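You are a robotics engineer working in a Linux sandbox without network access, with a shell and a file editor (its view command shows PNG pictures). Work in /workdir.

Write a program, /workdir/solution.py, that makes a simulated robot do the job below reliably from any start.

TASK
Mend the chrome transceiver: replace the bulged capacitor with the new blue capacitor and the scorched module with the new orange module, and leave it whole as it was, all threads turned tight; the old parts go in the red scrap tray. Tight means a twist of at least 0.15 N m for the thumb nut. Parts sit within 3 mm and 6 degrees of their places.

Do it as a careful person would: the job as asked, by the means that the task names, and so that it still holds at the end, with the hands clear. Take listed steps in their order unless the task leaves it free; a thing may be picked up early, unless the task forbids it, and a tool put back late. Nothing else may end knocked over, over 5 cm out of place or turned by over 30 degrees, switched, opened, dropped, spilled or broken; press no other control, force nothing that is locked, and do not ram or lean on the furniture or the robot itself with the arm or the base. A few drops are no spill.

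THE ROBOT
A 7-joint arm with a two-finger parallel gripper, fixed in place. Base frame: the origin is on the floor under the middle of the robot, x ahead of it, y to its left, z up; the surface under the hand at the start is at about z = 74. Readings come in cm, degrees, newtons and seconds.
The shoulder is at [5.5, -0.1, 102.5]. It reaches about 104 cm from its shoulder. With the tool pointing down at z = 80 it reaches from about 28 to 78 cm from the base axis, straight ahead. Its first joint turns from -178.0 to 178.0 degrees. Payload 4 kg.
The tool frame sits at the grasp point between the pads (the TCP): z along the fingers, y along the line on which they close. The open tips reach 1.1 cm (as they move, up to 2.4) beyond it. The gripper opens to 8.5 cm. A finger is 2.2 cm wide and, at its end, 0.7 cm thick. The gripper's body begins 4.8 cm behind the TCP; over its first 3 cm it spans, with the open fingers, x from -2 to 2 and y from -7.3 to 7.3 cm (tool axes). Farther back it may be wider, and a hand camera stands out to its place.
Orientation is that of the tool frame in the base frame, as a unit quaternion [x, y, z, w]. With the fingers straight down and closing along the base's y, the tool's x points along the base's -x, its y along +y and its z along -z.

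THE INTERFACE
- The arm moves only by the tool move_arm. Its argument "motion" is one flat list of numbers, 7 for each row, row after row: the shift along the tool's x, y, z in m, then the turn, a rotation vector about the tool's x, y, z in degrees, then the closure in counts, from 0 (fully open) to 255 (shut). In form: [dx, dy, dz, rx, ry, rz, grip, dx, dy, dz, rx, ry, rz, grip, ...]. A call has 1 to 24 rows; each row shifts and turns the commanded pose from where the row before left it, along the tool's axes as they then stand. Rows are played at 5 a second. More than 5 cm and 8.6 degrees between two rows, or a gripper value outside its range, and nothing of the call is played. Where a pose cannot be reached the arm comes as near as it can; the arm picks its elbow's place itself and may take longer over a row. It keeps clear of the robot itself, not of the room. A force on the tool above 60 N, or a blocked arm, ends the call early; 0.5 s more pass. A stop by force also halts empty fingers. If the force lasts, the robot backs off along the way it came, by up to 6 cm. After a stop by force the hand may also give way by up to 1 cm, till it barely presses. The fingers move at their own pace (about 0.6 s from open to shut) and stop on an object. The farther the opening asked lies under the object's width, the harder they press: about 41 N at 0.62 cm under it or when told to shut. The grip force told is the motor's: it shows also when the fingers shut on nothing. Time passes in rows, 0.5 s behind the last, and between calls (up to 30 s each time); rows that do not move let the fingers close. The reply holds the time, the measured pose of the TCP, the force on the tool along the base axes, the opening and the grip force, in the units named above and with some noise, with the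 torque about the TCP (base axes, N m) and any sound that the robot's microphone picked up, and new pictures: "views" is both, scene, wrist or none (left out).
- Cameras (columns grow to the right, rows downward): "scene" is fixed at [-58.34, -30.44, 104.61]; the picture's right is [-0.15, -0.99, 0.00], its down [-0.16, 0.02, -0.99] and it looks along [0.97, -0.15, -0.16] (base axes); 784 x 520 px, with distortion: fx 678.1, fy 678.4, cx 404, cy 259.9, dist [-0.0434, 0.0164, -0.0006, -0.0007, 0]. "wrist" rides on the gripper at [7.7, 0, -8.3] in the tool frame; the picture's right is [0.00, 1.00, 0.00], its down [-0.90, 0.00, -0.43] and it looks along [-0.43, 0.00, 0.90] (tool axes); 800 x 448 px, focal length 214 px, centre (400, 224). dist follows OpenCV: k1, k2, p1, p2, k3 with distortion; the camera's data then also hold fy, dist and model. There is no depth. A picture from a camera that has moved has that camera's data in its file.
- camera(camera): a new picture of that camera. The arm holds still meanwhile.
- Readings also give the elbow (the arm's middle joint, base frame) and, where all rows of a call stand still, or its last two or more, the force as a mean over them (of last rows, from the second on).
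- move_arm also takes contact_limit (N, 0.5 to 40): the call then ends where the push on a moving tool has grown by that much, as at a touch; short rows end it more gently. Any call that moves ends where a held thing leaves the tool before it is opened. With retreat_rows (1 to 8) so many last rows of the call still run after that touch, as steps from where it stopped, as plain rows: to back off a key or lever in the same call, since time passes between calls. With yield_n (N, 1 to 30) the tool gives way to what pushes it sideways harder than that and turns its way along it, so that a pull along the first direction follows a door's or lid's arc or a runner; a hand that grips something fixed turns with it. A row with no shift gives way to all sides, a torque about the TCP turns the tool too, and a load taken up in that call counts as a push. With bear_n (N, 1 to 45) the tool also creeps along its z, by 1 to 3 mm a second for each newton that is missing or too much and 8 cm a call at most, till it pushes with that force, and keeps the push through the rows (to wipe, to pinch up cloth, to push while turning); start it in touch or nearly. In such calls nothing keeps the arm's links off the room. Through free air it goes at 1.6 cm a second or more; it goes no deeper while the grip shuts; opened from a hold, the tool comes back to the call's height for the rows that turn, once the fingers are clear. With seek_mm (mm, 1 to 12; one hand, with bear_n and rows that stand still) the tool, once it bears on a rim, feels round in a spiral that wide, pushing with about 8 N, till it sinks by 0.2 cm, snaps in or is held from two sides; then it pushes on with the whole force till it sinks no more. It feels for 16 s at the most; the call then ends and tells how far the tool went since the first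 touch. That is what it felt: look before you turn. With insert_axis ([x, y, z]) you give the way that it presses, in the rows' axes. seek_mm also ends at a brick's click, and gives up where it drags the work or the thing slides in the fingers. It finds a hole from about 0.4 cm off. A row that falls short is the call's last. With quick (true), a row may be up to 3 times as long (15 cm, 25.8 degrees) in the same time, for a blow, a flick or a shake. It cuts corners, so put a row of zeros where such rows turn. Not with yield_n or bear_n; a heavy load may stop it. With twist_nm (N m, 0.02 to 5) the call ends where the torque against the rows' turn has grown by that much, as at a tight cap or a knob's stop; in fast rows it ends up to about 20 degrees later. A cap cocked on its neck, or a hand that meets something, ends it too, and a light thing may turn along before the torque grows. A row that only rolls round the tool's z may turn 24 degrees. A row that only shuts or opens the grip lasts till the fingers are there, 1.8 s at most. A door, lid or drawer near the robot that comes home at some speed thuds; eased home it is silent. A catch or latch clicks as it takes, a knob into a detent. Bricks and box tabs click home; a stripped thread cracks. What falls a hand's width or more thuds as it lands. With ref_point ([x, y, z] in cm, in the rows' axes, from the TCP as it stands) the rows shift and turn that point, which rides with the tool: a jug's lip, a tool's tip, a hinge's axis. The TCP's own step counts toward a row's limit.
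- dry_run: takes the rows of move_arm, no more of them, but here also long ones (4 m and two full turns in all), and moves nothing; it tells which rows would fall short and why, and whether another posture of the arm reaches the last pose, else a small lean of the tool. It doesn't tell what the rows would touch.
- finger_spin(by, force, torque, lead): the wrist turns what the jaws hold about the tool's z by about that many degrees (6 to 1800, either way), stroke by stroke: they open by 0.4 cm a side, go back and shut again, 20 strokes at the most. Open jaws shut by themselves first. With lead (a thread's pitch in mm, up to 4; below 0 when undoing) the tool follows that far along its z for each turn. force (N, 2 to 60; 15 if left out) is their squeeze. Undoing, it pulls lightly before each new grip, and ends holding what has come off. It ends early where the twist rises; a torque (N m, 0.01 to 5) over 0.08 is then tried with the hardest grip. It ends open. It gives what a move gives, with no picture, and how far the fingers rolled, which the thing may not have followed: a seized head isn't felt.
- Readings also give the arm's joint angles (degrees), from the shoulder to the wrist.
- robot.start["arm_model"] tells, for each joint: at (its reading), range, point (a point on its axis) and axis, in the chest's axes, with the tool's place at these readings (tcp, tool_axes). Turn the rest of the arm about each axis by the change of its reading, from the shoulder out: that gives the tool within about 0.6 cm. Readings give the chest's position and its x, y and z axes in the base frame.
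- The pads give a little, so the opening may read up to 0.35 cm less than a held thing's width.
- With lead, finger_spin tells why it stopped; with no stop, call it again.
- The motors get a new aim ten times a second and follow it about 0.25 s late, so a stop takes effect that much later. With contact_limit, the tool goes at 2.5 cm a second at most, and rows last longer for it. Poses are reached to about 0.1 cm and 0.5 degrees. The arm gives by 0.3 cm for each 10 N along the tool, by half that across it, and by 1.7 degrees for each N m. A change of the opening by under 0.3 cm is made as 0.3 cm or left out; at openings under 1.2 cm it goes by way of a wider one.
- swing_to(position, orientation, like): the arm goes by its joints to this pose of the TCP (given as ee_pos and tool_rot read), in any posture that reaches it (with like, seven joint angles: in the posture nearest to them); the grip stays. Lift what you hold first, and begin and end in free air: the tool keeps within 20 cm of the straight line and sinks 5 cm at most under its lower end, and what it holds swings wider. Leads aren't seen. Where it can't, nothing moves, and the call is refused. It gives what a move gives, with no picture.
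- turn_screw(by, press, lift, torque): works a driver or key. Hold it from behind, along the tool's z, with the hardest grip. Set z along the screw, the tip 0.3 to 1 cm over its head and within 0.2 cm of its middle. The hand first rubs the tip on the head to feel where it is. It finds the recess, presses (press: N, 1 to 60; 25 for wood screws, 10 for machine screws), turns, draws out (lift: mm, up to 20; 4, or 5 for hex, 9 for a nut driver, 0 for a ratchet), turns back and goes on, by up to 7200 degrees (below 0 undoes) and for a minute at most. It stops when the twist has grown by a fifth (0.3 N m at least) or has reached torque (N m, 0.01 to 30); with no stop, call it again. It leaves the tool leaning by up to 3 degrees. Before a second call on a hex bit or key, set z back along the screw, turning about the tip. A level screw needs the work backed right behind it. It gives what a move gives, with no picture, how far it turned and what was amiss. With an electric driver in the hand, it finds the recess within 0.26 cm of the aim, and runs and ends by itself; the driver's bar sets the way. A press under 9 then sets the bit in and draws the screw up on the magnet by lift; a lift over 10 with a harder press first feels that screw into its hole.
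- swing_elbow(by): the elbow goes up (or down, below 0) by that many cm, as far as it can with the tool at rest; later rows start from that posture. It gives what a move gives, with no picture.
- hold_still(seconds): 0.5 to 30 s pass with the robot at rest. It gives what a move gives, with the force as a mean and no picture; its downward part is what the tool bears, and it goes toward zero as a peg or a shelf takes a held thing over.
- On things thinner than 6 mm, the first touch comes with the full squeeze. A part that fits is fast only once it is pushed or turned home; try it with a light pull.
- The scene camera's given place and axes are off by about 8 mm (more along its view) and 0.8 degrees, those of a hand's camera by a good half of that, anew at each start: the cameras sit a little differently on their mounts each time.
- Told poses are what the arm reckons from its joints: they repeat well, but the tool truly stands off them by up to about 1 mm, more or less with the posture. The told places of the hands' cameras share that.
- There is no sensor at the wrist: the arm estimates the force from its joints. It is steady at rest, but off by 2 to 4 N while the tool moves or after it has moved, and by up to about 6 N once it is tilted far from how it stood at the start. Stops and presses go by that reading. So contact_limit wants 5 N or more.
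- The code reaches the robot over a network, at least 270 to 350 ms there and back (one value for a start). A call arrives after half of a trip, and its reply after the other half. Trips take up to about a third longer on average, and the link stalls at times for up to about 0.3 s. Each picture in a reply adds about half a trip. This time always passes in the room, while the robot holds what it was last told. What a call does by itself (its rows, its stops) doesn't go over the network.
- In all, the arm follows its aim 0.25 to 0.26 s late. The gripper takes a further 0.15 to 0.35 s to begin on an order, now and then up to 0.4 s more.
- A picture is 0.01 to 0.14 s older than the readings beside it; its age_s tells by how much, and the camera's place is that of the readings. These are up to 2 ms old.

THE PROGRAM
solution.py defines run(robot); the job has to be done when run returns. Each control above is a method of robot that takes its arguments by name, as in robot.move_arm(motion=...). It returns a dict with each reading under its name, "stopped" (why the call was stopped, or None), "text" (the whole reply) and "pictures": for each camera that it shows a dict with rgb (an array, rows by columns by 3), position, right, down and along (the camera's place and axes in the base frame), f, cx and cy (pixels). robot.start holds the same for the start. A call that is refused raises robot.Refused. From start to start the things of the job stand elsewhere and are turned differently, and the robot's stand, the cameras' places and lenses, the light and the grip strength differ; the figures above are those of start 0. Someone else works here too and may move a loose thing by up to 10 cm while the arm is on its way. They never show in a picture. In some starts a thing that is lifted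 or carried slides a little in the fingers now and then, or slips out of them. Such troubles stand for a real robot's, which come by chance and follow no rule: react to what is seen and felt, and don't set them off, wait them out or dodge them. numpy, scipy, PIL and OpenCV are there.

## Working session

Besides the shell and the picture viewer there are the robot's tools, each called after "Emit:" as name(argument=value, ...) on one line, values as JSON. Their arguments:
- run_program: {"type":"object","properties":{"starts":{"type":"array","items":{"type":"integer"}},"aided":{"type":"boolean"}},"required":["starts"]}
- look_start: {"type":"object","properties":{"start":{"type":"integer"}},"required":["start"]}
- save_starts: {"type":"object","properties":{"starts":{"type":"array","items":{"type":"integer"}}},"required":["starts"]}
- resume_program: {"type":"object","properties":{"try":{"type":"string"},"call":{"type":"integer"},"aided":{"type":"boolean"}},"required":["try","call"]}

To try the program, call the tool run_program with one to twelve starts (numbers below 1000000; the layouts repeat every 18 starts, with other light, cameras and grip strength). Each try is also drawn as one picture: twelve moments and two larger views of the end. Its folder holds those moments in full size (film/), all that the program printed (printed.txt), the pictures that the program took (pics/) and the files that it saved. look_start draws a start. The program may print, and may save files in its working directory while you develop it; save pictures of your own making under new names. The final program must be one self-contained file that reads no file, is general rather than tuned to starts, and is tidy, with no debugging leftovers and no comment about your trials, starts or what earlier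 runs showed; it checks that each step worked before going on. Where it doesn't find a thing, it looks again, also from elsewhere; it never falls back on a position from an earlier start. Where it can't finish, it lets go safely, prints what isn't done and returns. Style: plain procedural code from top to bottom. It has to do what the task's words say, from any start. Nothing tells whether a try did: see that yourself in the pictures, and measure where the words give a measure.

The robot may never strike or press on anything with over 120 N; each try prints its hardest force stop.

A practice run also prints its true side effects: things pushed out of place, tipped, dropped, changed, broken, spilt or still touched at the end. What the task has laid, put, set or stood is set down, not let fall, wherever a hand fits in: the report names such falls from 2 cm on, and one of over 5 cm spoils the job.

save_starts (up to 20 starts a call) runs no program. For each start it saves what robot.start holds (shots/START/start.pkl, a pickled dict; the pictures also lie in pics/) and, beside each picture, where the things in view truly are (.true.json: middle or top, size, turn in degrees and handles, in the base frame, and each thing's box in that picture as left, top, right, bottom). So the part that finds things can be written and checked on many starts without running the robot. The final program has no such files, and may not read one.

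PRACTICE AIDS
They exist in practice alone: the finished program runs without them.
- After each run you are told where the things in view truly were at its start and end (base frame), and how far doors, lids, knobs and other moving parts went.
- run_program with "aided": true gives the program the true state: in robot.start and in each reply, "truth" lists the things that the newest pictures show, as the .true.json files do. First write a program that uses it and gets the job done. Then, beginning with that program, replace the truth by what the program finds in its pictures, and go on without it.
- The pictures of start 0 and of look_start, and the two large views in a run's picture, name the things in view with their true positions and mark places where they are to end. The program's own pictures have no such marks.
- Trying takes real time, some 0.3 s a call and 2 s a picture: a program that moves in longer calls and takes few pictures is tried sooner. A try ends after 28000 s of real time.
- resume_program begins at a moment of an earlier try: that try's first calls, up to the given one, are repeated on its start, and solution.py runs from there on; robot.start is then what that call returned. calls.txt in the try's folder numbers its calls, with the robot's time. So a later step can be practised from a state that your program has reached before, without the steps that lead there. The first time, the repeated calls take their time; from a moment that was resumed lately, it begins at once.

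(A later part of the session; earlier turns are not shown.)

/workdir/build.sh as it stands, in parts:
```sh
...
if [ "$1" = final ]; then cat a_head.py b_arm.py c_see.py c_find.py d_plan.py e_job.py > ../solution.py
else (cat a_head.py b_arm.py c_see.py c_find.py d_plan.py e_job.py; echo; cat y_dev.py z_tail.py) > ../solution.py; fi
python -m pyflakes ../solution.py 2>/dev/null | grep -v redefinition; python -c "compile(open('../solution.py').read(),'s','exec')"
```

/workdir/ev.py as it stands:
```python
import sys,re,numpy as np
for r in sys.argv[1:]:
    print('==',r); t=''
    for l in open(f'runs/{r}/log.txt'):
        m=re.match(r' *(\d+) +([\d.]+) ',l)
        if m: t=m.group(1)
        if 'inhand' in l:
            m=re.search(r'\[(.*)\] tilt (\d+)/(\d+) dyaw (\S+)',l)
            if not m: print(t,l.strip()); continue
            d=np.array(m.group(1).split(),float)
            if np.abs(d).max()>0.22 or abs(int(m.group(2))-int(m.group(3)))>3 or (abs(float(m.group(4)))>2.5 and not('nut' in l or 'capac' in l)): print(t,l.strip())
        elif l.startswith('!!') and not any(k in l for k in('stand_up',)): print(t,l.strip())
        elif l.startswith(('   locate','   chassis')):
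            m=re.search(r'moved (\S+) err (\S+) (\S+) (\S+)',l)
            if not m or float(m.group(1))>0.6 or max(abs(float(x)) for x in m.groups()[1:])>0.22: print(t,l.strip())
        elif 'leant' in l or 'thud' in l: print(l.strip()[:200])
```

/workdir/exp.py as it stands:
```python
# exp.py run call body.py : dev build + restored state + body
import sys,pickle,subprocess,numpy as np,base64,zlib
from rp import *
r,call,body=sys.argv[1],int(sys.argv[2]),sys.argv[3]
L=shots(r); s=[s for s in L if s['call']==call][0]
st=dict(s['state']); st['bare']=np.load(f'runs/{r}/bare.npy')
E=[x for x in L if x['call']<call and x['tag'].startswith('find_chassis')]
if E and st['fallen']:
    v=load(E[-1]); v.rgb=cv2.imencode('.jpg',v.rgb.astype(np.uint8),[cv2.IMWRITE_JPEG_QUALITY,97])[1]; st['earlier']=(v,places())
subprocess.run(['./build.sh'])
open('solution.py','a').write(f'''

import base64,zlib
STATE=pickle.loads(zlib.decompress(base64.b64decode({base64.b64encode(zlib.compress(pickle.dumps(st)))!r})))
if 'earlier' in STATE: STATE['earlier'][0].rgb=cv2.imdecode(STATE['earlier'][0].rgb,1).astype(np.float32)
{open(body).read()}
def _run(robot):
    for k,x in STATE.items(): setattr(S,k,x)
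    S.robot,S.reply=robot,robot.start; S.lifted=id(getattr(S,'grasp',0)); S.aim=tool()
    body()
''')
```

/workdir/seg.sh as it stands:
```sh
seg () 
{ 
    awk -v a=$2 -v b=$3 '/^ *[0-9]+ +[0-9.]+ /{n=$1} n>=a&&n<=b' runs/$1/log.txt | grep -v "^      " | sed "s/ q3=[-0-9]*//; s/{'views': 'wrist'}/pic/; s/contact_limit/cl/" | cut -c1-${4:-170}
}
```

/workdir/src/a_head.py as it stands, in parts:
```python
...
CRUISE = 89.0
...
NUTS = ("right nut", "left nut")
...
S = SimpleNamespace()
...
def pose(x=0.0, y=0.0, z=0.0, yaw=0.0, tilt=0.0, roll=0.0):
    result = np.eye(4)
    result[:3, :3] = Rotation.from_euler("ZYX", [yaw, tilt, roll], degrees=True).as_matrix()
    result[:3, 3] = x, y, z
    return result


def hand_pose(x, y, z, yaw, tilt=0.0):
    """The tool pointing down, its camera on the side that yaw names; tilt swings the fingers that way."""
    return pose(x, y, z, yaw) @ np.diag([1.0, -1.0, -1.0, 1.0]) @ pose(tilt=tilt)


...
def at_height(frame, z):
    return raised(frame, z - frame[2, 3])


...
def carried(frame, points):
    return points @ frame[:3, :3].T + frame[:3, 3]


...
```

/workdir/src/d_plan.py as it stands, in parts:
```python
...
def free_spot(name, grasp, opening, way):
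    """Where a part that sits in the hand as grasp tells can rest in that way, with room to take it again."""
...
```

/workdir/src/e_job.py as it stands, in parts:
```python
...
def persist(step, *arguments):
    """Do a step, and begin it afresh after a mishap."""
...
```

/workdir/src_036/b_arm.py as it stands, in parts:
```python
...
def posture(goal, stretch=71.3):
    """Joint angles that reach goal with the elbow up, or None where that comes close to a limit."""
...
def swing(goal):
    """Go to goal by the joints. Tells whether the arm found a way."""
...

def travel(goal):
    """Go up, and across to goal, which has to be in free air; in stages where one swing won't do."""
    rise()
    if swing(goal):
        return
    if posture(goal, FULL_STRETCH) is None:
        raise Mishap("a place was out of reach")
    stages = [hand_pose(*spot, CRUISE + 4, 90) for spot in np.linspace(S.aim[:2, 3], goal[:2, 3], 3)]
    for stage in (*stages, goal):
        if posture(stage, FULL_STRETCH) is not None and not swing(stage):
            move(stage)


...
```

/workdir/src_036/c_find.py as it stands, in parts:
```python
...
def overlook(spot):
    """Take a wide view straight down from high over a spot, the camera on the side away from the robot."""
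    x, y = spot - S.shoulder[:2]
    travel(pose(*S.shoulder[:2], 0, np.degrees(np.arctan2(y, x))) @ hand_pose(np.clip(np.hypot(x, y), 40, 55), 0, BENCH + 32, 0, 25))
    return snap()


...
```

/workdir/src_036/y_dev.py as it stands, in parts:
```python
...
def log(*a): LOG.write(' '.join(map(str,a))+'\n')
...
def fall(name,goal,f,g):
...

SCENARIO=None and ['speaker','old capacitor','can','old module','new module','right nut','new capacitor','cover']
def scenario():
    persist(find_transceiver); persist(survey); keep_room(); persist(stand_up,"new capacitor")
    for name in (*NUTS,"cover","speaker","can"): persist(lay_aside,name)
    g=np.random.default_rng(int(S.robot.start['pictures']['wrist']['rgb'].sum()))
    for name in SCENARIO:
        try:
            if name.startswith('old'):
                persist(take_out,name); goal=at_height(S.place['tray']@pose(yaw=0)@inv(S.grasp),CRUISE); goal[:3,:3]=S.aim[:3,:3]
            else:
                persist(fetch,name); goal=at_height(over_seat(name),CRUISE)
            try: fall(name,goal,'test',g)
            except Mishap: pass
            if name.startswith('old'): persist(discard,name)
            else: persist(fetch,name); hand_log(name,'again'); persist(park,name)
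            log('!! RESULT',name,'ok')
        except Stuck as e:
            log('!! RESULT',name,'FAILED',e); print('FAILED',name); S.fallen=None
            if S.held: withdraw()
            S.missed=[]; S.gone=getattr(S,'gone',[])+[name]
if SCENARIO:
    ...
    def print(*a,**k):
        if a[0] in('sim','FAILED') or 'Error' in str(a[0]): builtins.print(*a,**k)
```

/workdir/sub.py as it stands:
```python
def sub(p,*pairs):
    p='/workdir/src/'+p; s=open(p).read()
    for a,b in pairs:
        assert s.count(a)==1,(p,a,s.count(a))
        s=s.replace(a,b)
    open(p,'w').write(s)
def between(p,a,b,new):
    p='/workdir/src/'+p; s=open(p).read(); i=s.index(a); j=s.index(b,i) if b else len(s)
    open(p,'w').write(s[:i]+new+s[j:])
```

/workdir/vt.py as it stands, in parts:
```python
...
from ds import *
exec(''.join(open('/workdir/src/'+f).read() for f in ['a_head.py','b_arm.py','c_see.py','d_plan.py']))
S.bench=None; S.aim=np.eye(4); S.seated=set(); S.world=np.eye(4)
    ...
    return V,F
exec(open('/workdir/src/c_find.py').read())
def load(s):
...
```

Emit:
run_program(starts=[117,118,119,120,121,122,123,124,125], aided=true)

```text
start 117: the program ran to its end; ended at 1675 s after 436 calls; force stops 0; side effects: none; picture: runs/038_start117/film.png
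truly, at the start (base frame, cm): chrome cover middle [46.5, -46.5, 81.0], turned -135.0 degrees; blue capacitor middle [26.3, -62.3, 74.9], turned -169.0 degrees; orange module middle [33.8, -37.5, 75.2], turned 141.0 degrees; thumb nut middle [52.7, -40.3, 81.4], turned -135.0 degrees; thumb nut middle [40.3, -52.8, 81.4], turned -135.0 degrees; red scrap tray top [36.8, -63.3, 74.4], turned 55.0 degrees
truly, at the end (base frame, cm): chrome cover middle [46.5, -46.5, 81.0], turned -135.0 degrees; thumb nut middle [52.7, -40.3, 81.4], turned -57.0 degrees; thumb nut middle [40.3, -52.7, 81.4], turned -84.0 degrees; bulged capacitor middle [36.4, -61.2, 75.7], turned 160.0 degrees; scorched module middle [35.3, -65.3, 75.6], turned -125.0 degrees; red scrap tray top [36.8, -63.3, 74.4], turned 55.0 degrees; transceiver chassis middle [46.0, -46.0, 77.7], turned -135.0 degrees; transceiver leaflet middle [72.6, -54.9, 87.3], turned -131.0 degrees; red scrap tray middle [36.8, -63.3, 75.1], turned 55.0 degrees
sim 1674.6 real 2102 cpu 34

start 118: the program ran to its end; ended at 1734 s after 442 calls; force stops 0; side effects: none; picture: runs/038_start118/film.png
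truly, at the start (base frame, cm): chrome cover middle [46.5, -39.5, 81.0], turned -135.0 degrees; blue capacitor middle [15.5, -47.0, 74.9], turned 148.0 degrees; orange module middle [31.8, -48.4, 75.2], turned 90.0 degrees; thumb nut middle [52.8, -33.2, 81.4], turned -135.0 degrees; thumb nut middle [40.3, -45.7, 81.4], turned -135.0 degrees; red scrap tray top [34.5, -57.8, 74.4], turned -135.0 degrees; short bubble sheet middle [17.5, -64.9, 74.2], its own corners [[14.0, -51.5, 74.2], [4.1, -61.4, 74.2], [21.1, -78.3, 74.2], [31.0, -68.4, 74.2]], 100% lying open; red scrap tray middle [34.5, -57.8, 75.1], turned -135.0 degrees; transceiver chassis middle [46.1, -39.0, 77.7], turned -135.0 degrees
truly, at the end (base frame, cm): chrome cover middle [46.5, -39.4, 81.0], turned -135.0 degrees; thumb nut middle [52.7, -33.2, 81.4], turned -73.0 degrees; thumb nut middle [40.3, -45.7, 81.4], turned -67.0 degrees; bulged capacitor middle [34.6, -57.5, 75.7], turned 165.0 degrees; scorched module middle [31.9, -60.3, 75.6], turned -135.0 degrees; red scrap tray top [34.5, -57.8, 74.4], turned -135.0 degrees; transceiver chassis middle [46.0, -39.0, 77.7], turned -135.0 degrees; transceiver leaflet middle [70.5, -55.1, 87.3], turned -133.0 degrees; red scrap tray middle [34.5, -57.8, 75.1], turned -135.0 degrees
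sim 1733.4 real 2279 cpu 38

start 119: the program ran to its end; ended at 1758 s after 447 calls; force stops 0; side effects: none; picture: runs/038_start119/film.png
truly, at the start (base frame, cm): chrome cover middle [43.0, 50.1, 81.0], turned -45.0 degrees; blue capacitor middle [58.4, 25.5, 74.9], turned -75.0 degrees; orange module middle [38.7, 33.2, 75.2], turned 21.0 degrees; thumb nut middle [36.8, 56.3, 81.4], turned -45.0 degrees; thumb nut middle [49.2, 43.8, 81.4], turned -45.0 degrees; red scrap tray top [61.4, 38.0, 74.4], turned -45.0 degrees; short bubble sheet middle [68.4, 21.1, 74.2], its own corners [[55.0, 17.5, 74.2], [64.9, 7.6, 74.2], [81.9, 24.6, 74.2], [72.0, 34.5, 74.2]], 100% lying open; red scrap tray middle [61.4, 38.0, 75.1], turned -45.0 degrees
truly, at the end (base frame, cm): chrome cover middle [43.0, 50.0, 81.0], turned -45.0 degrees; thumb nut middle [36.7, 56.3, 81.4], turned 22.0 degrees; thumb nut middle [49.2, 43.9, 81.4], turned 26.0 degrees; bulged capacitor middle [61.1, 38.2, 75.7], turned -105.0 degrees; scorched module middle [63.8, 35.6, 75.6], turned -45.0 degrees; red scrap tray top [61.4, 38.0, 74.4], turned -45.0 degrees; transceiver chassis middle [42.5, 49.6, 77.7], turned -45.0 degrees; transceiver leaflet middle [57.0, 73.6, 87.3], turned -34.0 degrees; red scrap tray middle [61.4, 38.0, 75.1], turned -45.0 degrees
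the fingers did not get the can: trying again
sim 1758.0 real 2358 cpu 38

start 120: the program ran to its end; ended at 1710 s after 432 calls; force stops 0; side effects: none; picture: runs/038_start120/film.png
truly, at the start (base frame, cm): chrome cover middle [43.0, -50.1, 81.0], turned -135.0 degrees; blue capacitor middle [55.8, -39.5, 74.9], turned -115.0 degrees; orange module middle [21.4, -50.4, 75.2], turned 123.0 degrees; thumb nut middle [49.2, -43.9, 81.4], turned -135.0 degrees; thumb nut middle [36.8, -56.3, 81.4], turned -135.0 degrees; red scrap tray top [31.0, -65.1, 74.4], turned 26.0 degrees; transceiver chassis middle [42.5, -49.6, 77.7], turned -135.0 degrees
truly, at the end (base frame, cm): chrome cover middle [43.0, -50.1, 81.0], turned -135.0 degrees; thumb nut middle [49.2, -43.8, 81.4], turned -101.0 degrees; thumb nut middle [36.8, -56.3, 81.4], turned -149.0 degrees; bulged capacitor middle [28.8, -64.5, 75.7], turned 116.0 degrees; scorched module middle [33.2, -64.1, 75.6], turned 176.0 degrees; red scrap tray top [31.0, -65.1, 74.4], turned 26.0 degrees; transceiver chassis middle [42.6, -49.6, 77.7], turned -135.0 degrees; red scrap tray middle [31.0, -65.1, 75.1], turned 26.0 degrees; transceiver leaflet middle [54.8, -76.1, 87.3], turned -133.0 degrees
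sim 1709.5 real 2254 cpu 35

start 121: the program ran to its end; ended at 1750 s after 430 calls; force stops 0; side effects: none; picture: runs/038_start121/film.png
truly, at the start (base frame, cm): chrome cover middle [35.9, -43.0, 81.0], turned -135.0 degrees; blue capacitor middle [10.0, -57.6, 74.9], turned 8.0 degrees; orange module middle [6.8, -50.4, 75.2], turned -122.0 degrees; thumb nut middle [42.1, -36.8, 81.4], turned -135.0 degrees; thumb nut middle [29.7, -49.2, 81.4], turned -135.0 degrees; red scrap tray top [23.9, -61.4, 74.4], turned -135.0 degrees; transceiver chassis middle [35.5, -42.5, 77.7], turned -135.0 degrees
truly, at the end (base frame, cm): chrome cover middle [35.9, -43.0, 81.0], turned -135.0 degrees; thumb nut middle [42.1, -36.8, 81.4], turned -81.0 degrees; thumb nut middle [29.7, -49.2, 81.4], turned 105.0 degrees; bulged capacitor middle [22.9, -62.6, 75.7], turned -45.0 degrees; scorched module middle [25.5, -59.6, 75.6], turned -135.0 degrees; red scrap tray top [23.9, -61.4, 74.4], turned -135.0 degrees; transceiver chassis middle [35.4, -42.5, 77.7], turned -135.0 degrees; transceiver leaflet middle [47.1, -68.6, 87.3], turned -126.0 degrees; red scrap tray middle [23.9, -61.4, 75.1], turned -135.0 degrees
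sim 1749.7 real 2133 cpu 38

start 122: the program ran to its end; ended at 1884 s after 494 calls; force stops 0; side effects: none; picture: runs/038_start122/film.png
truly, at the start (base frame, cm): chrome cover middle [43.0, 50.1, 81.0], turned -45.0 degrees; blue capacitor middle [50.7, 19.5, 74.9], turned 76.0 degrees; orange module middle [46.9, 24.7, 75.2], turned -142.0 degrees; thumb nut middle [36.8, 56.3, 81.4], turned -45.0 degrees; thumb nut middle [49.2, 43.8, 81.4], turned -45.0 degrees; red scrap tray top [58.1, 36.1, 74.4], turned -64.0 degrees; transceiver chassis middle [42.5, 49.6, 77.7], turned -45.0 degrees; red scrap tray middle [58.1, 36.1, 75.1], turned -64.0 degrees
truly, at the end (base frame, cm): chrome cover middle [43.0, 50.1, 81.0], turned -45.0 degrees; thumb nut middle [36.7, 56.3, 81.4], turned -162.0 degrees; thumb nut middle [49.2, 43.9, 81.4], turned 62.0 degrees; bulged capacitor middle [58.3, 35.5, 75.7], turned -4.0 degrees; scorched module middle [56.5, 39.2, 75.6], turned -64.0 degrees; red scrap tray top [58.1, 36.1, 74.4], turned -64.0 degrees; transceiver chassis middle [42.5, 49.6, 77.7], turned -45.0 degrees; transceiver leaflet middle [68.0, 64.6, 87.3], turned -47.0 degrees; red scrap tray middle [58.1, 36.1, 75.1], turned -64.0 degrees
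the fingers did not get the right nut: trying again
a place was out of reach: trying again
a place was out of reach: trying again
sim 1883.6 real 2438 cpu 45

start 123: the program ran to its end; ended at 1803 s after 455 calls; force stops 0; side effects: none; picture: runs/038_start123/film.png
truly, at the start (base frame, cm): chrome cover middle [50.1, -50.1, 81.0], turned -135.0 degrees; blue capacitor middle [18.7, -59.2, 74.9], turned -77.0 degrees; orange module middle [40.0, -40.6, 75.2], turned 61.0 degrees; thumb nut middle [56.3, -43.8, 81.4], turned -135.0 degrees; thumb nut middle [43.8, -56.3, 81.4], turned -135.0 degrees; red scrap tray top [40.5, -66.8, 74.4], turned 123.0 degrees
truly, at the end (base frame, cm): chrome cover middle [50.1, -50.1, 81.0], turned -135.0 degrees; thumb nut middle [56.3, -43.8, 81.4], turned 81.0 degrees; thumb nut middle [43.9, -56.3, 81.4], turned -116.0 degrees; bulged capacitor middle [39.0, -64.5, 75.7], turned 123.0 degrees; scorched module middle [41.4, -68.1, 75.6], turned 124.0 degrees; red scrap tray top [40.5, -66.8, 74.4], turned 123.0 degrees; transceiver chassis middle [49.6, -49.6, 77.7], turned -135.0 degrees; transceiver leaflet middle [75.5, -58.4, 87.3], turned -145.0 degrees; red scrap tray middle [40.5, -66.8, 75.1], turned 123.0 degrees
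sim 1803.1 real 2141 cpu 36

start 124: the program ran to its end; ended at 1727 s after 436 calls; force stops 0; side effects: none; picture: runs/038_start124/film.png
truly, at the start (base frame, cm): chrome cover middle [43.0, -43.0, 81.0], turned -135.0 degrees; blue capacitor middle [20.7, -61.0, 74.9], turned -44.0 degrees; orange module middle [27.9, -38.8, 75.2], turned 22.0 degrees; thumb nut middle [49.2, -36.8, 81.4], turned -135.0 degrees; thumb nut middle [36.8, -49.2, 81.4], turned -135.0 degrees; red scrap tray top [29.2, -58.1, 74.4], turned 132.0 degrees; transceiver chassis middle [42.5, -42.5, 77.7], turned -135.0 degrees; red scrap tray middle [29.2, -58.1, 75.1], turned 132.0 degrees
truly, at the end (base frame, cm): chrome cover middle [43.0, -43.0, 81.0], turned -135.0 degrees; thumb nut middle [49.2, -36.8, 81.4], turned -87.0 degrees; thumb nut middle [36.8, -49.2, 81.4], turned -92.0 degrees; bulged capacitor middle [28.1, -57.0, 75.7], turned -139.0 degrees; scorched module middle [30.8, -60.0, 75.6], turned 132.0 degrees; red scrap tray top [29.2, -58.1, 74.4], turned 132.0 degrees; transceiver chassis middle [42.5, -42.5, 77.7], turned -135.0 degrees; transceiver leaflet middle [57.0, -68.2, 87.3], turned -136.0 degrees; red scrap tray middle [29.2, -58.1, 75.1], turned 132.0 degrees
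sim 1727.0 real 2077 cpu 34

start 125: the program ran to its end; ended at 1813 s after 477 calls; force stops 0; side effects: none; picture: runs/038_start125/film.png
truly, at the start (base frame, cm): chrome cover middle [35.9, -43.0, 81.0], turned -135.0 degrees; blue capacitor middle [8.8, -48.4, 74.9], turned -106.0 degrees; orange module middle [14.7, -39.4, 75.2], turned -67.0 degrees; thumb nut middle [42.1, -36.8, 81.4], turned -135.0 degrees; thumb nut middle [29.7, -49.2, 81.4], turned -135.0 degrees; red scrap tray top [21.6, -57.9, 74.4], turned -115.0 degrees; transceiver leaflet middle [61.9, -49.2, 87.3], turned -127.0 degrees; transceiver chassis middle [35.5, -42.5, 77.7], turned -135.0 degrees
truly, at the end (base frame, cm): chrome cover middle [35.8, -42.9, 81.0], turned -136.0 degrees; thumb nut middle [42.1, -36.8, 81.4], turned -91.0 degrees; thumb nut middle [29.6, -49.1, 81.4], turned 108.0 degrees; bulged capacitor middle [22.0, -56.6, 75.7], turned -175.0 degrees; scorched module middle [20.5, -60.0, 75.6], turned -115.0 degrees; red scrap tray top [21.6, -57.9, 74.4], turned -115.0 degrees; transceiver chassis middle [35.4, -42.5, 77.7], turned -135.0 degrees; transceiver leaflet middle [61.9, -49.2, 87.3], turned -127.0 degrees; red scrap tray middle [21.6, -57.9, 75.1], turned -115.0 degrees
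sim 1813.0 real 2272 cpu 40
```

```bash
cd /workdir; python ev.py $(ls runs | grep ^038) | grep -E "^==|!!|moved [1-9]|thud|leant" | cut -c1-150 | head -40; . seg.sh; n=$(awk '/^ *[0-9]+ +[0-9.]+ /{n=$1} /out of reach/{print n; exit}' runs/038_start122/log.txt); seg 038_start122 $((n-8)) $((n+22)) 190
```

```text
== 038_start117
== 038_start118
== 038_start119
54 !! REFUSED swing_to it found no way there; nothing moved [  6.  55.   0.  74. -40.  92. 143.] [42.2, 56.9, -1.4, 53.8, 31.7, 88.0, 55.2]
293 !! seize the fingers did not get the can
293 !! take_up the fingers did not get the can
293 !! install the fingers did not get the can
302 locate can 9.34 -14.62 74.00 yaw 173.6 moved 9.4 err 0.00 -0.10 0.05 dyaw 0.6 tilt 0/0
== 038_start120
== 038_start121
== 038_start122
359 !! seize the fingers did not get the right nut
359 !! take_up the fingers did not get the right nut
359 !! install the fingers did not get the right nut
366 locate right nut 8.66 -13.41 76.50 yaw 8.4 moved 6.0 err 0.08 0.07 0.05 dyaw 12.4 tilt 180/180
391 !! REFUSED swing_to it found no way there; nothing moved [  91.   51.    0.   83.   71.   57. -125.] [91.6, 65.0, -1.8, 35.8, 35.0, 90.9, 69.8]
391 !! REFUSED swing_to it found no way there; nothing moved [ 78.  56.   0.  38.  -0.  86. -33.] [91.6, 65.0, -1.8, 35.8, 35.0, 90.9, 69.8]
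392 !! park a place was out of reach
392 !! install a place was out of reach
392 !! REFUSED swing_to it found no way there; nothing moved [  91.   51.    0.   83.   71.   57. -125.] [87.9, 77.2, -1.0, 2.5, 26.8, 112.7, 49.8]
392 !! REFUSED swing_to it found no way there; nothing moved [ 78.  56.   0.  38.   0.  86. -33.] [87.9, 77.2, -1.0, 2.5, 26.8, 112.7, 49.8]
393 !! park a place was out of reach
393 !! install a place was out of reach
393 !! REFUSED swing_to it found no way there; nothing moved [  91.   51.    0.   83.   71.   57. -125.] [86.9, 77.2, -7.4, 1.1, 30.8, 113.9, 43.3]
393 !! REFUSED swing_to it found no way there; nothing moved [ 78.  55.   0.  39.   0.  85. -33.] [86.9, 77.2, -7.4, 1.1, 30.8, 113.9, 43.3]
== 038_start123
== 038_start124
== 038_start125
 384 1310.3 move_ -19.92 -11.70  89.00 y  90 l  6 w3.65 F[ 2 -1  0] pic 
   locate right nut -23.81 -4.35 75.35 yaw 30.4 moved 0.1 err 0.04 -0.02 0.05 dyaw 0.4 tilt 90/90
>> seize right nut
>> free_spot right nut
 385 1313.3 move_ -19.92 -11.70  89.00 y  90 l  6 w3.92 F[ 2 -1  0]  
 386 1319.6 swing -26.07  -5.69  88.95 y-149 l 35 w3.92 F[ 2 -1  0]  
 387 1320.8 move_ -26.15  -5.71  80.47 y-150 l 35 w3.92 F[ 2 -1  1]  
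 388 1323.5 move_ -26.11  -5.70  76.90 y-150 l 35 w3.92 F[ 1 -1  0] {'cl': 6} 
 389 1324.9 move_ -26.11  -5.70  76.93 y-150 l 35 w2.65 F[ 2 -1  1]  
 390 1326.3 move_ -26.06  -5.71  89.02 y-149 l 35 w2.65 F[ 1 -2 -1]  
>> park right nut
>> free_spot right nut
 391 1328.2 move_ -26.08  -5.70  89.00 y-150 l 35 w2.65 F[ 1 -1 -1] pic 
   inhand lifted right nut [ 0.04 -0.04 -0.  ] tilt 90/90 dyaw 0.4 w 2.65
!! REFUSED swing_to it found no way there; nothing moved [  91.   51.    0.   83.   71.   57. -125.] [91.6, 65.0, -1.8, 35.8, 35.0, 90.9, 69.8]
!! REFUSED swing_to it found no way there; nothing moved [ 78.  56.   0.  38.  -0.  86. -33.] [91.6, 65.0, -1.8, 35.8, 35.0, 90.9, 69.8]
 392 1331.0 move_ -26.01  -5.70  90.04 y 173 l 28 w2.65 F[ 1 -1  0]   out of reach, approached as far as the arm can: row 5 (row 5: joint 4 at its end (1 is at the shoulder); short by 0.2 cm
!! park a place was out of reach
!! install a place was out of reach
>> install right nut
>> park right nut
>> free_spot right nut
!! REFUSED swing_to it found no way there; nothing moved [  91.   51.    0.   83.   71.   57. -125.] [87.9, 77.2, -1.0, 2.5, 26.8, 112.7, 49.8]
!! REFUSED swing_to it found no way there; nothing moved [ 78.  56.   0.  38.   0.  86. -33.] [87.9, 77.2, -1.0, 2.5, 26.8, 112.7, 49.8]
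 393 1335.6 move_ -25.94  -5.91  90.34 y 166 l 25 w2.65 F[ 1 -1  0]   out of reach, approached as far as the arm can: row 2 (row 2: joint 4 at its end (1 is at the shoulder); short by 0.4 cm
!! park a place was out of reach
!! install a place was out of reach
>> install right nut
>> park right nut
>> free_spot right nut
!! REFUSED swing_to it found no way there; nothing moved [  91.   51.    0.   83.   71.   57. -125.] [86.9, 77.2, -7.4, 1.1, 30.8, 113.9, 43.3]
!! REFUSED swing_to it found no way there; nothing moved [ 78.  55.   0.  39.   0.  85. -33.] [86.9, 77.2, -7.4, 1.1, 30.8, 113.9, 43.3]
 394 1341.3 move_ -25.90  -5.99  93.02 y  90 l  0 w2.65 F[1 0 0]  
 395 1346.6 swing -21.84  -3.64  93.00 y  90 l  0 w2.65 F[ 0 -2  0]  
 396 1347.8 swing -17.82  -1.33  92.95 y  90 l  0 w2.65 F[1 0 0]  
 397 1354.1 swing -17.83  -1.35  89.06 y  60 l 55 w2.65 F[ 3 -1  0]  
 398 1355.6 move_ -17.80  -1.32  80.17 y  60 l 55 w2.65 F[2 0 0]  
 399 1360.7 move_ -17.81  -1.41  76.61 y  60 l 55 w2.65 F[ 1 -1  2] {'cl': 6} STOP
   set_down right nut -0.06
 400 1362.2 move_ -17.81  -1.41  76.61 y  60 l 55 w3.65 F[ 1 -1  1]  
 401 1363.7 move_ -17.79  -1.43  88.94 y  60 l 55 w3.65 F[ 3 -1 -1]  
>> take_up right nut
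 402 1370.5 swing  -0.04  -6.70  93.03 y  90 l  6 w3.65 F[ 2 -1 -1]  
 403 1371.7 move_  -0.03  -6.71  93.00 y  90 l  6 w3.65 F[ 2 -1 -1] pic 
   chassis -0.04 0.04 74.00 yaw 0.3 moved 0.02 err 0.07 0.00 -0.00 dyaw 0.4 tilt 0/0
 404 1374.2 swing -22.01  -6.75  89.03 y  90 l  6 w3.65 F[ 2 -1 -1]  
 405 1375.5 move_ -21.95  -6.79  89.02 y  90 l  6 w3.65 F[ 2 -1 -1] pic 
 406 1377.8 swing -11.89  -6.79  89.05 y  90 l  6 w3.65 F[ 1 -1  0]  
 407 1379.1 move_ -11.91  -6.76  88.98 y  90 l  6 w3.65 F[ 1 -1 -1] pic 
   locate right nut -16.86 -0.01 74.00 yaw -176.6 moved 0.1 err 0.15 0.01 0.05 dyaw -11.6 tilt 0/0
>> seize right nut
 408 1381.2 move_ -11.91  -6.76  88.98 y  90 l  6 w3.92 F[ 1 -1 -1]  
 409 1385.5 swing -16.89   0.00  88.99 y 153 l  0 w3.92 F[ 2 -1 -1]  
 410 1386.7 move_ -16.83   0.00  80.74 y 153 l  0 w3.92 F[1 0 0]  
 411 1389.3 move_ -16.87   0.01  77.12 y 153 l  0 w3.92 F[ 1 -1  0] {'cl': 6} 
 412 1390.7 move_ -16.86  -0.01  77.16 y 153 l  0 w2.67 F[2 0 0]  
 413 1392.1 move_ -16.86  -0.01  88.98 y 153 l  0 w2.67 F[ 2  0 -1]  
>> insert right nut
 414 1393.4 move_ -16.87   0.02  88.96 y 153 l  0 w2.67 F[2 0 0] pic 
   inhand lifted right nut [ 0.07  0.   -0.05] tilt 0/0 dyaw -41.6 w 2.67
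```

```bash
cd /workdir && python - <<'E'
from sub import *
sub('b_arm.py',('''def travel(goal):''','''def facing_out(spot, z, tilt=0.0):
    """The tool over a spot, or as near to it as the arm is at ease, its camera on the side away from the robot."""
    shoulder = carried(inv(S.world), S.shoulder)[:2]
    x, y = spot - shoulder
    return pose(*shoulder, 0, np.degrees(np.arctan2(y, x))) @ hand_pose(np.clip(np.hypot(x, y), 40, 55), 0, z, 0, tilt)


def travel(goal):'''),
('[hand_pose(*spot, CRUISE + 4, 90) for spot in','[facing_out(spot, CRUISE + 4) for spot in'),
('''        if posture(stage, FULL_STRETCH) is not None and not swing(stage):
''','''        if not swing(stage):
'''))
sub('c_find.py',('''    """Take a wide view straight down from high over a spot, the camera on the side away from the robot."""
    x, y = spot - S.shoulder[:2]
    travel(pose(*S.shoulder[:2], 0, np.degrees(np.arctan2(y, x))) @ hand_pose(np.clip(np.hypot(x, y), 40, 55), 0, BENCH + 32, 0, 25))
''','''    """Take a wide view straight down from high over a spot."""
    travel(facing_out(spot, BENCH + 32, 25))
'''))
E
cat > b1.py <<'E'
def body():
    S.grip=255
    persist(park,S.held)
E
python exp.py 038_start122 391 b1.py
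```

```text
(no output)
```

Emit:
resume_program(try="038_start122", call=391, aided=true)

```text
start 122: the program ran to its end; ended at 1354 s after 9 calls; force stops 0; side effects: none; picture: runs/039_start122/film.png
truly, at the start (base frame, cm): chrome cover middle [43.0, 50.1, 81.0], turned -45.0 degrees; blue capacitor middle [50.7, 19.5, 74.9], turned 76.0 degrees; orange module middle [46.9, 24.7, 75.2], turned -142.0 degrees; thumb nut middle [36.8, 56.3, 81.4], turned -45.0 degrees; thumb nut middle [49.2, 43.8, 81.4], turned -45.0 degrees; red scrap tray top [58.1, 36.1, 74.4], turned -64.0 degrees; transceiver chassis middle [42.5, 49.6, 77.7], turned -45.0 degrees; red scrap tray middle [58.1, 36.1, 75.1], turned -64.0 degrees
truly, at the end (base frame, cm): chrome cover middle [43.0, 50.1, 81.0], turned -45.0 degrees; thumb nut middle [16.1, 54.3, 75.2], turned -44.0 degrees; thumb nut middle [31.0, 62.0, 75.2], turned 150.0 degrees; bulged capacitor middle [58.3, 35.5, 75.7], turned -4.0 degrees; scorched module middle [56.5, 39.2, 75.6], turned -64.0 degrees; red scrap tray top [58.1, 36.1, 74.4], turned -64.0 degrees; transceiver chassis middle [42.5, 49.6, 77.7], turned -45.0 degrees; transceiver leaflet middle [68.0, 64.6, 87.3], turned -47.0 degrees; red scrap tray middle [58.1, 36.1, 75.1], turned -64.0 degrees
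sim 1354.1 real 34 cpu 2
```

```bash
cd /workdir && . seg.sh; seg 039_start122 0 20 190
```

```text
>> park right nut
>> free_spot right nut
!! REFUSED swing_to it found no way there; nothing moved [  91.   51.    0.   83.   71.   57. -125.] [91.6, 65.0, -1.8, 35.8, 35.0, 90.9, 69.8]
   1 1334.3 swing -20.06 -15.09  93.00 y 123 l  0 w2.65 F[2 0 0]  
   2 1335.5 swing -16.65 -13.10  92.99 y 119 l  0 w2.65 F[1 0 0]  
   3 1336.8 swing -13.24 -11.35  92.98 y 114 l  0 w2.65 F[ 1 -1 -2]  
   4 1344.3 swing -17.79  -1.40  88.97 y  60 l 55 w2.65 F[ 2 -2  1]  
   5 1345.7 move_ -17.83  -1.38  80.20 y  60 l 55 w2.65 F[ 2 -1  0]  
   6 1351.0 move_ -17.81  -1.33  76.60 y  60 l 55 w2.65 F[ 2 -1  2] {'cl': 6} STOP
   set_down right nut -0.07
   7 1352.5 move_ -17.81  -1.33  76.60 y  60 l 55 w3.65 F[ 2 -1  1]  
   8 1354.1 move_ -17.81  -1.47  88.94 y  61 l 55 w3.65 F[ 3 -1 -1]  
```

```bash
cd /workdir && python - <<'E'
from sub import *
sub('y_dev.py',("SCENARIO=None and ['speaker','old capacitor','can','old module','new module','right nut','new capacitor','cover']","SCENARIO=['new capacitor','old module','new module','can','old capacitor','speaker','cover']"),
('''    for name in (*NUTS,"cover","speaker","can"): persist(lay_aside,name)
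    g=np.random.default_rng(int(S.robot.start['pictures']['wrist']['rgb'].sum()))
''','''    g=np.random.default_rng(int(S.robot.start['pictures']['wrist']['rgb'].sum()))
    for name in (*NUTS,"cover","speaker","can"):
        test=name=='left nut' or (name=='cover' and g.random()<0.6)
        if test:
            persist(take_out,name); goal=at_height(free_spot(name,S.grasp,S.held_width+1,S.way)@inv(S.grasp),CRUISE); goal[:3,:3]=S.aim[:3,:3]
            try: fall(name,goal,'x',g)
            except Mishap: pass
        try: persist(lay_aside,name)
        except Stuck: log('!! RESULT',name,'FAILED'); raise
        if test: log('!! RESULT',name,'ok')
'''),
('''print('FAILED',name); S.fallen=None
''','''print('FAILED',name); S.fallen=None
            if not name.startswith(('old','new')): return
'''))
E
./build.sh; cp -r src src_040
```

```text
(no output)
```

Emit:
run_program(starts=[126,127,128,129,130,131,132,133,134], aided=true)

```text
start 126: the program ran to its end; ended at 1933 s after 624 calls; force stops 0; side effects: none; picture: runs/040_start126/film.png
truly, at the start (base frame, cm): chrome cover middle [35.9, -43.0, 81.0], turned -135.0 degrees; blue capacitor middle [13.0, -44.6, 74.9], turned 133.0 degrees; orange module middle [26.3, -52.7, 75.2], turned 77.0 degrees; thumb nut middle [42.1, -36.8, 81.4], turned -135.0 degrees; thumb nut middle [29.7, -49.2, 81.4], turned -135.0 degrees; red scrap tray top [18.7, -59.4, 74.4], turned 58.0 degrees; red scrap tray middle [18.7, -59.4, 75.1], turned 58.0 degrees; transceiver chassis middle [35.5, -42.5, 77.7], turned -135.0 degrees; short bubble sheet middle [6.9, -68.4, 74.2], its own corners [[3.4, -55.0, 74.2], [-6.5, -64.9, 74.2], [10.5, -81.9, 74.2], [20.4, -72.0, 74.2]], 100%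 lying open
truly, at the end (base frame, cm): loudspeaker middle [34.5, -23.3, 74.8], turned 135.0 degrees; chrome cover middle [54.3, -24.7, 76.2], turned -135.0 degrees; blue capacitor middle [11.8, -45.1, 75.2], turned -45.0 degrees; orange module middle [42.9, -17.6, 75.2], turned 75.0 degrees; screening can middle [25.4, -32.4, 75.5], turned -135.0 degrees; thumb nut middle [28.9, -59.9, 75.2], turned -104.0 degrees; thumb nut middle [20.4, -37.3, 75.2], turned 59.0 degrees; bulged capacitor middle [16.7, -62.3, 75.7], turned -132.0 degrees; scorched module middle [18.9, -59.0, 75.6], turned -122.0 degrees; red scrap tray top [18.7, -59.4, 74.4], turned 58.0 degrees; transceiver chassis middle [35.4, -42.5, 77.7], turned -135.0 degrees; transceiver leaflet middle [56.5, -59.1, 87.3], turned -152.0 degrees
sim 1932.8 real 2182 cpu 107

start 127: the program ran to its end; ended at 1024 s after 268 calls; force stops 0; side effects: none; picture: runs/040_start127/film.png
truly, at the start (base frame, cm): chrome cover middle [43.0, -35.9, 81.0], turned -135.0 degrees; blue capacitor middle [31.4, -25.6, 74.9], turned -136.0 degrees; orange module middle [13.5, -47.5, 75.2], turned 123.0 degrees; thumb nut middle [49.2, -29.7, 81.4], turned -135.0 degrees; thumb nut middle [36.8, -42.2, 81.4], turned -135.0 degrees; red scrap tray top [30.6, -49.9, 74.4], turned -148.0 degrees; red scrap tray middle [30.6, -49.9, 75.1], turned -148.0 degrees; transceiver chassis middle [42.5, -35.5, 77.7], turned -135.0 degrees; short bubble sheet middle [14.0, -61.4, 74.2], its own corners [[10.5, -47.9, 74.2], [0.6, -57.8, 74.2], [17.5, -74.8, 74.2], [27.4, -64.9, 74.2]], 100% lying open; transceiver leaflet middle [63.0, -49.5, 87.3], turned -139.0 degrees
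truly, at the end (base frame, cm): chrome cover middle [43.0, -35.9, 81.0], turned -135.0 degrees; blue capacitor middle [29.4, -60.8, 75.2], turned -163.0 degrees; orange module middle [13.5, -47.5, 75.2], turned 123.0 degrees; thumb nut middle [44.4, -31.1, 81.4], turned -108.0 degrees; thumb nut middle [32.5, -25.4, 75.2], turned -177.0 degrees; red scrap tray top [30.6, -49.9, 74.4], turned -148.0 degrees; transceiver chassis middle [42.6, -35.5, 77.7], turned -135.0 degrees; transceiver leaflet middle [63.0, -49.5, 87.3], turned -139.0 degrees; red scrap tray middle [30.6, -49.9, 75.1], turned -148.0 degrees
sim 1023.8 real 1410 cpu 82

start 128: the program ran to its end; ended at 1138 s after 285 calls; force stops 0; side effects: none; picture: runs/040_start128/film.png
truly, at the start (base frame, cm): chrome cover middle [43.0, -50.1, 81.0], turned -135.0 degrees; blue capacitor middle [25.1, -61.0, 74.9], turned -43.0 degrees; orange module middle [27.8, -45.1, 75.2], turned 149.0 degrees; thumb nut middle [49.2, -43.9, 81.4], turned -135.0 degrees; thumb nut middle [36.8, -56.3, 81.4], turned -135.0 degrees; red scrap tray top [31.0, -68.5, 74.4], turned -135.0 degrees; transceiver chassis middle [42.5, -49.6, 77.7], turned -135.0 degrees; red scrap tray middle [31.0, -68.5, 75.1], turned -135.0 degrees
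truly, at the end (base frame, cm): chrome cover middle [43.0, -50.1, 81.0], turned -135.0 degrees; blue capacitor middle [22.6, -47.8, 75.2], turned -131.0 degrees; orange module middle [27.8, -45.1, 75.2], turned 149.0 degrees; thumb nut middle [18.3, -52.3, 75.2], turned 6.0 degrees; red scrap tray top [31.0, -68.5, 74.4], turned -135.0 degrees; transceiver chassis middle [42.5, -49.6, 77.7], turned -135.0 degrees; transceiver leaflet middle [67.9, -65.1, 87.3], turned -138.0 degrees; red scrap tray middle [31.0, -68.5, 75.1], turned -135.0 degrees
sim 1137.4 real 1779 cpu 91

start 129: the program ran to its end; ended at 1747 s after 584 calls; force stops 0; side effects: none; picture: runs/040_start129/film.png
truly, at the start (base frame, cm): chrome cover middle [43.0, -50.1, 81.0], turned -135.0 degrees; blue capacitor middle [55.6, -37.7, 74.9], turned -105.0 degrees; orange module middle [18.8, -52.2, 75.2], turned -111.0 degrees; thumb nut middle [49.2, -43.9, 81.4], turned -135.0 degrees; thumb nut middle [36.8, -56.3, 81.4], turned -135.0 degrees; red scrap tray top [31.0, -68.5, 74.4], turned -135.0 degrees
truly, at the end (base frame, cm): loudspeaker middle [45.8, -28.9, 74.8], turned -135.0 degrees; chrome cover middle [64.2, -29.1, 76.2], turned 135.0 degrees; blue capacitor middle [28.2, -45.2, 75.2], turned 162.0 degrees; orange module middle [58.6, -43.1, 75.2], turned 45.0 degrees; screening can middle [32.3, -39.6, 75.5], turned -45.0 degrees; thumb nut middle [37.3, -34.5, 75.2], turned -105.0 degrees; thumb nut middle [55.1, -38.1, 75.2], turned -26.0 degrees; bulged capacitor middle [33.6, -65.5, 75.7], turned 166.0 degrees; scorched module middle [31.2, -68.2, 75.6], turned -134.0 degrees; red scrap tray top [31.0, -68.5, 74.4], turned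 -135.0 degrees; transceiver chassis middle [42.5, -49.6, 77.7], turned -135.0 degrees
sim 1747.1 real 2157 cpu 88

start 130: the program ran to its end; ended at 2017 s after 659 calls; force stops 0; side effects: rp scorched was dropped, not set down; picture: runs/040_start130/film.png
truly, at the start (base frame, cm): chrome cover middle [43.0, 50.1, 81.0], turned -45.0 degrees; blue capacitor middle [43.6, 28.6, 74.9], turned 81.0 degrees; orange module middle [59.0, 24.6, 75.2], turned 86.0 degrees; thumb nut middle [36.8, 56.3, 81.4], turned -45.0 degrees; thumb nut middle [49.2, 43.8, 81.4], turned -45.0 degrees; red scrap tray top [61.4, 38.0, 74.4], turned -45.0 degrees
truly, at the end (base frame, cm): loudspeaker middle [23.4, 48.8, 74.8], turned 45.0 degrees; chrome cover middle [24.0, 66.5, 76.2], turned -45.0 degrees; blue capacitor middle [38.0, 35.4, 75.2], turned -58.0 degrees; orange module middle [45.9, 24.8, 75.2], turned 135.0 degrees; screening can middle [32.5, 39.6, 75.5], turned -44.0 degrees; thumb nut middle [16.1, 54.3, 75.2], turned -46.0 degrees; thumb nut middle [41.6, 28.9, 75.2], turned -15.0 degrees; bulged capacitor middle [59.3, 38.8, 75.3], turned -72.0 degrees; scorched module middle [62.7, 34.4, 75.4], turned 162.0 degrees; red scrap tray top [61.4, 38.0, 74.4], turned -45.0 degrees; transceiver chassis middle [42.5, 49.6, 77.7], turned -45.0 degrees; transceiver leaflet middle [54.8, 76.0, 87.3], turned -33.0 degrees
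sim 2016.7 real 2232 cpu 138

start 131: the program ran to its end; ended at 2281 s after 741 calls; force stops 0; side effects: none; picture: runs/040_start131/film.png
truly, at the start (base frame, cm): chrome cover middle [46.5, -53.6, 81.0], turned -135.0 degrees; blue capacitor middle [19.0, -59.5, 74.9], turned 116.0 degrees; orange module middle [35.5, -43.0, 75.2], turned -126.0 degrees; thumb nut middle [52.7, -47.4, 81.4], turned -135.0 degrees; thumb nut middle [40.3, -59.8, 81.4], turned -135.0 degrees; red scrap tray top [33.4, -67.7, 74.4], turned -170.0 degrees; transceiver chassis middle [46.1, -53.1, 77.7], turned -135.0 degrees
truly, at the end (base frame, cm): loudspeaker middle [53.7, -26.8, 74.8], turned 135.0 degrees; chrome cover middle [65.0, -35.3, 76.2], turned -135.0 degrees; blue capacitor middle [20.4, -57.2, 75.2], turned 144.0 degrees; orange module middle [36.7, -43.8, 75.2], turned 45.0 degrees; screening can middle [40.9, -38.1, 75.5], turned 135.0 degrees; thumb nut middle [59.3, -19.7, 75.2], turned -8.0 degrees; thumb nut middle [45.8, -31.8, 75.2], turned -46.0 degrees; bulged capacitor middle [16.8, -60.7, 75.3], turned -105.0 degrees; scorched module middle [33.9, -68.2, 75.4], turned -19.0 degrees; red scrap tray top [33.5, -68.1, 74.4], turned -169.0 degrees; transceiver chassis middle [46.1, -53.2, 77.7], turned -135.0 degrees
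FAILED old capacitor
sim 2280.4 real 2483 cpu 181

start 132: the program ran to its end; ended at 1089 s after 275 calls; force stops 0; side effects: rp nut0 on the floor; picture: runs/040_start132/film.png
truly, at the start (base frame, cm): chrome cover middle [43.0, -43.0, 81.0], turned -135.0 degrees; blue capacitor middle [21.0, -51.6, 75.4], turned 123.0 degrees; orange module middle [25.1, -44.1, 75.2], turned -66.0 degrees; thumb nut middle [49.2, -36.8, 81.4], turned -135.0 degrees; thumb nut middle [36.8, -49.2, 81.4], turned -135.0 degrees; red scrap tray top [31.3, -59.1, 74.4], turned -136.0 degrees; short bubble sheet middle [14.0, -68.4, 74.2], its own corners [[10.5, -55.0, 74.2], [0.6, -64.9, 74.2], [17.5, -81.9, 74.2], [27.4, -72.0, 74.2]], 100% lying open
truly, at the end (base frame, cm): chrome cover middle [43.0, -43.0, 81.0], turned -135.0 degrees; blue capacitor middle [16.8, -46.7, 75.2], turned 116.0 degrees; orange module middle [25.1, -44.1, 75.2], turned -66.0 degrees; thumb nut middle [27.3, -37.3, 75.2], turned 52.0 degrees; red scrap tray top [31.3, -59.1, 74.4], turned -136.0 degrees; transceiver chassis middle [42.6, -42.5, 77.7], turned -135.0 degrees; transceiver leaflet middle [67.4, -60.3, 87.3], turned -127.0 degrees; red scrap tray middle [31.3, -59.1, 75.1], turned -136.0 degrees
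sim 1088.4 real 1608 cpu 83

start 133: the program ran to its end; ended at 2353 s after 751 calls; force stops 0; side effects: none; picture: runs/040_start133/film.png
truly, at the start (base frame, cm): chrome cover middle [39.5, -39.5, 81.0], turned -135.0 degrees; blue capacitor middle [12.2, -53.3, 74.9], turned 113.0 degrees; orange module middle [14.6, -42.1, 75.2], turned 99.0 degrees; thumb nut middle [45.7, -33.2, 81.4], turned -135.0 degrees; thumb nut middle [33.2, -45.7, 81.4], turned -135.0 degrees; red scrap tray top [24.8, -55.4, 74.4], turned 140.0 degrees; transceiver chassis middle [39.0, -39.0, 77.7], turned -135.0 degrees; transceiver leaflet middle [61.7, -49.2, 87.3], turned -144.0 degrees; red scrap tray middle [24.8, -55.4, 75.1], turned 140.0 degrees
truly, at the end (base frame, cm): loudspeaker middle [38.1, -19.7, 74.8], turned 135.0 degrees; chrome cover middle [57.9, -21.2, 76.2], turned -135.0 degrees; blue capacitor middle [46.7, -15.5, 75.2], turned -103.0 degrees; orange module middle [50.1, -10.6, 75.2], turned -45.0 degrees; screening can middle [28.9, -28.9, 75.5], turned -45.0 degrees; thumb nut middle [19.0, -37.3, 75.2], turned -105.0 degrees; thumb nut middle [23.9, -33.8, 75.2], turned 74.0 degrees; bulged capacitor middle [22.0, -53.1, 75.3], turned 67.0 degrees; scorched module middle [24.5, -55.2, 75.4], turned -100.0 degrees; red scrap tray top [24.8, -55.4, 74.4], turned 140.0 degrees; transceiver leaflet middle [61.7, -49.2, 87.3], turned -144.0 degrees; transceiver chassis middle [39.0, -39.0, 77.7], turned -135.0 degrees
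sim 2353.3 real 2750 cpu 216

start 134: the program ran to its end; ended at 2006 s after 663 calls; force stops 0; side effects: rp bulged was dropped, not set down; picture: runs/040_start134/film.png
truly, at the start (base frame, cm): chrome cover middle [50.1, -43.0, 81.0], turned -135.0 degrees; blue capacitor middle [25.3, -57.9, 74.9], turned -90.0 degrees; orange module middle [22.8, -48.2, 75.2], turned -84.0 degrees; thumb nut middle [56.3, -36.8, 81.4], turned -135.0 degrees; thumb nut middle [43.8, -49.2, 81.4], turned -135.0 degrees; red scrap tray top [39.9, -59.8, 74.4], turned 21.0 degrees; short bubble sheet middle [21.1, -68.5, 74.2], its own corners [[17.5, -55.0, 74.2], [7.6, -64.9, 74.2], [24.6, -81.9, 74.2], [34.5, -72.0, 74.2]], 100% lying open; red scrap tray middle [39.9, -59.8, 75.1], turned 21.0 degrees
truly, at the end (base frame, cm): loudspeaker middle [48.6, -23.1, 74.8], turned -45.0 degrees; chrome cover middle [68.4, -24.6, 76.2], turned -135.0 degrees; blue capacitor middle [35.2, -38.0, 75.2], turned 53.0 degrees; orange module middle [28.7, -61.5, 75.2], turned 135.0 degrees; screening can middle [39.4, -32.3, 75.5], turned -135.0 degrees; thumb nut middle [56.4, -14.0, 75.2], turned -136.0 degrees; thumb nut middle [28.9, -41.6, 75.2], turned 52.0 degrees; scorched module middle [39.4, -59.9, 75.4], turned 114.0 degrees; red scrap tray top [39.9, -59.8, 74.4], turned 21.0 degrees; transceiver chassis middle [49.6, -42.5, 77.7], turned -135.0 degrees; transceiver leaflet middle [65.3, -66.0, 87.3], turned -129.0 degrees
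sim 2005.8 real 2282 cpu 144
```

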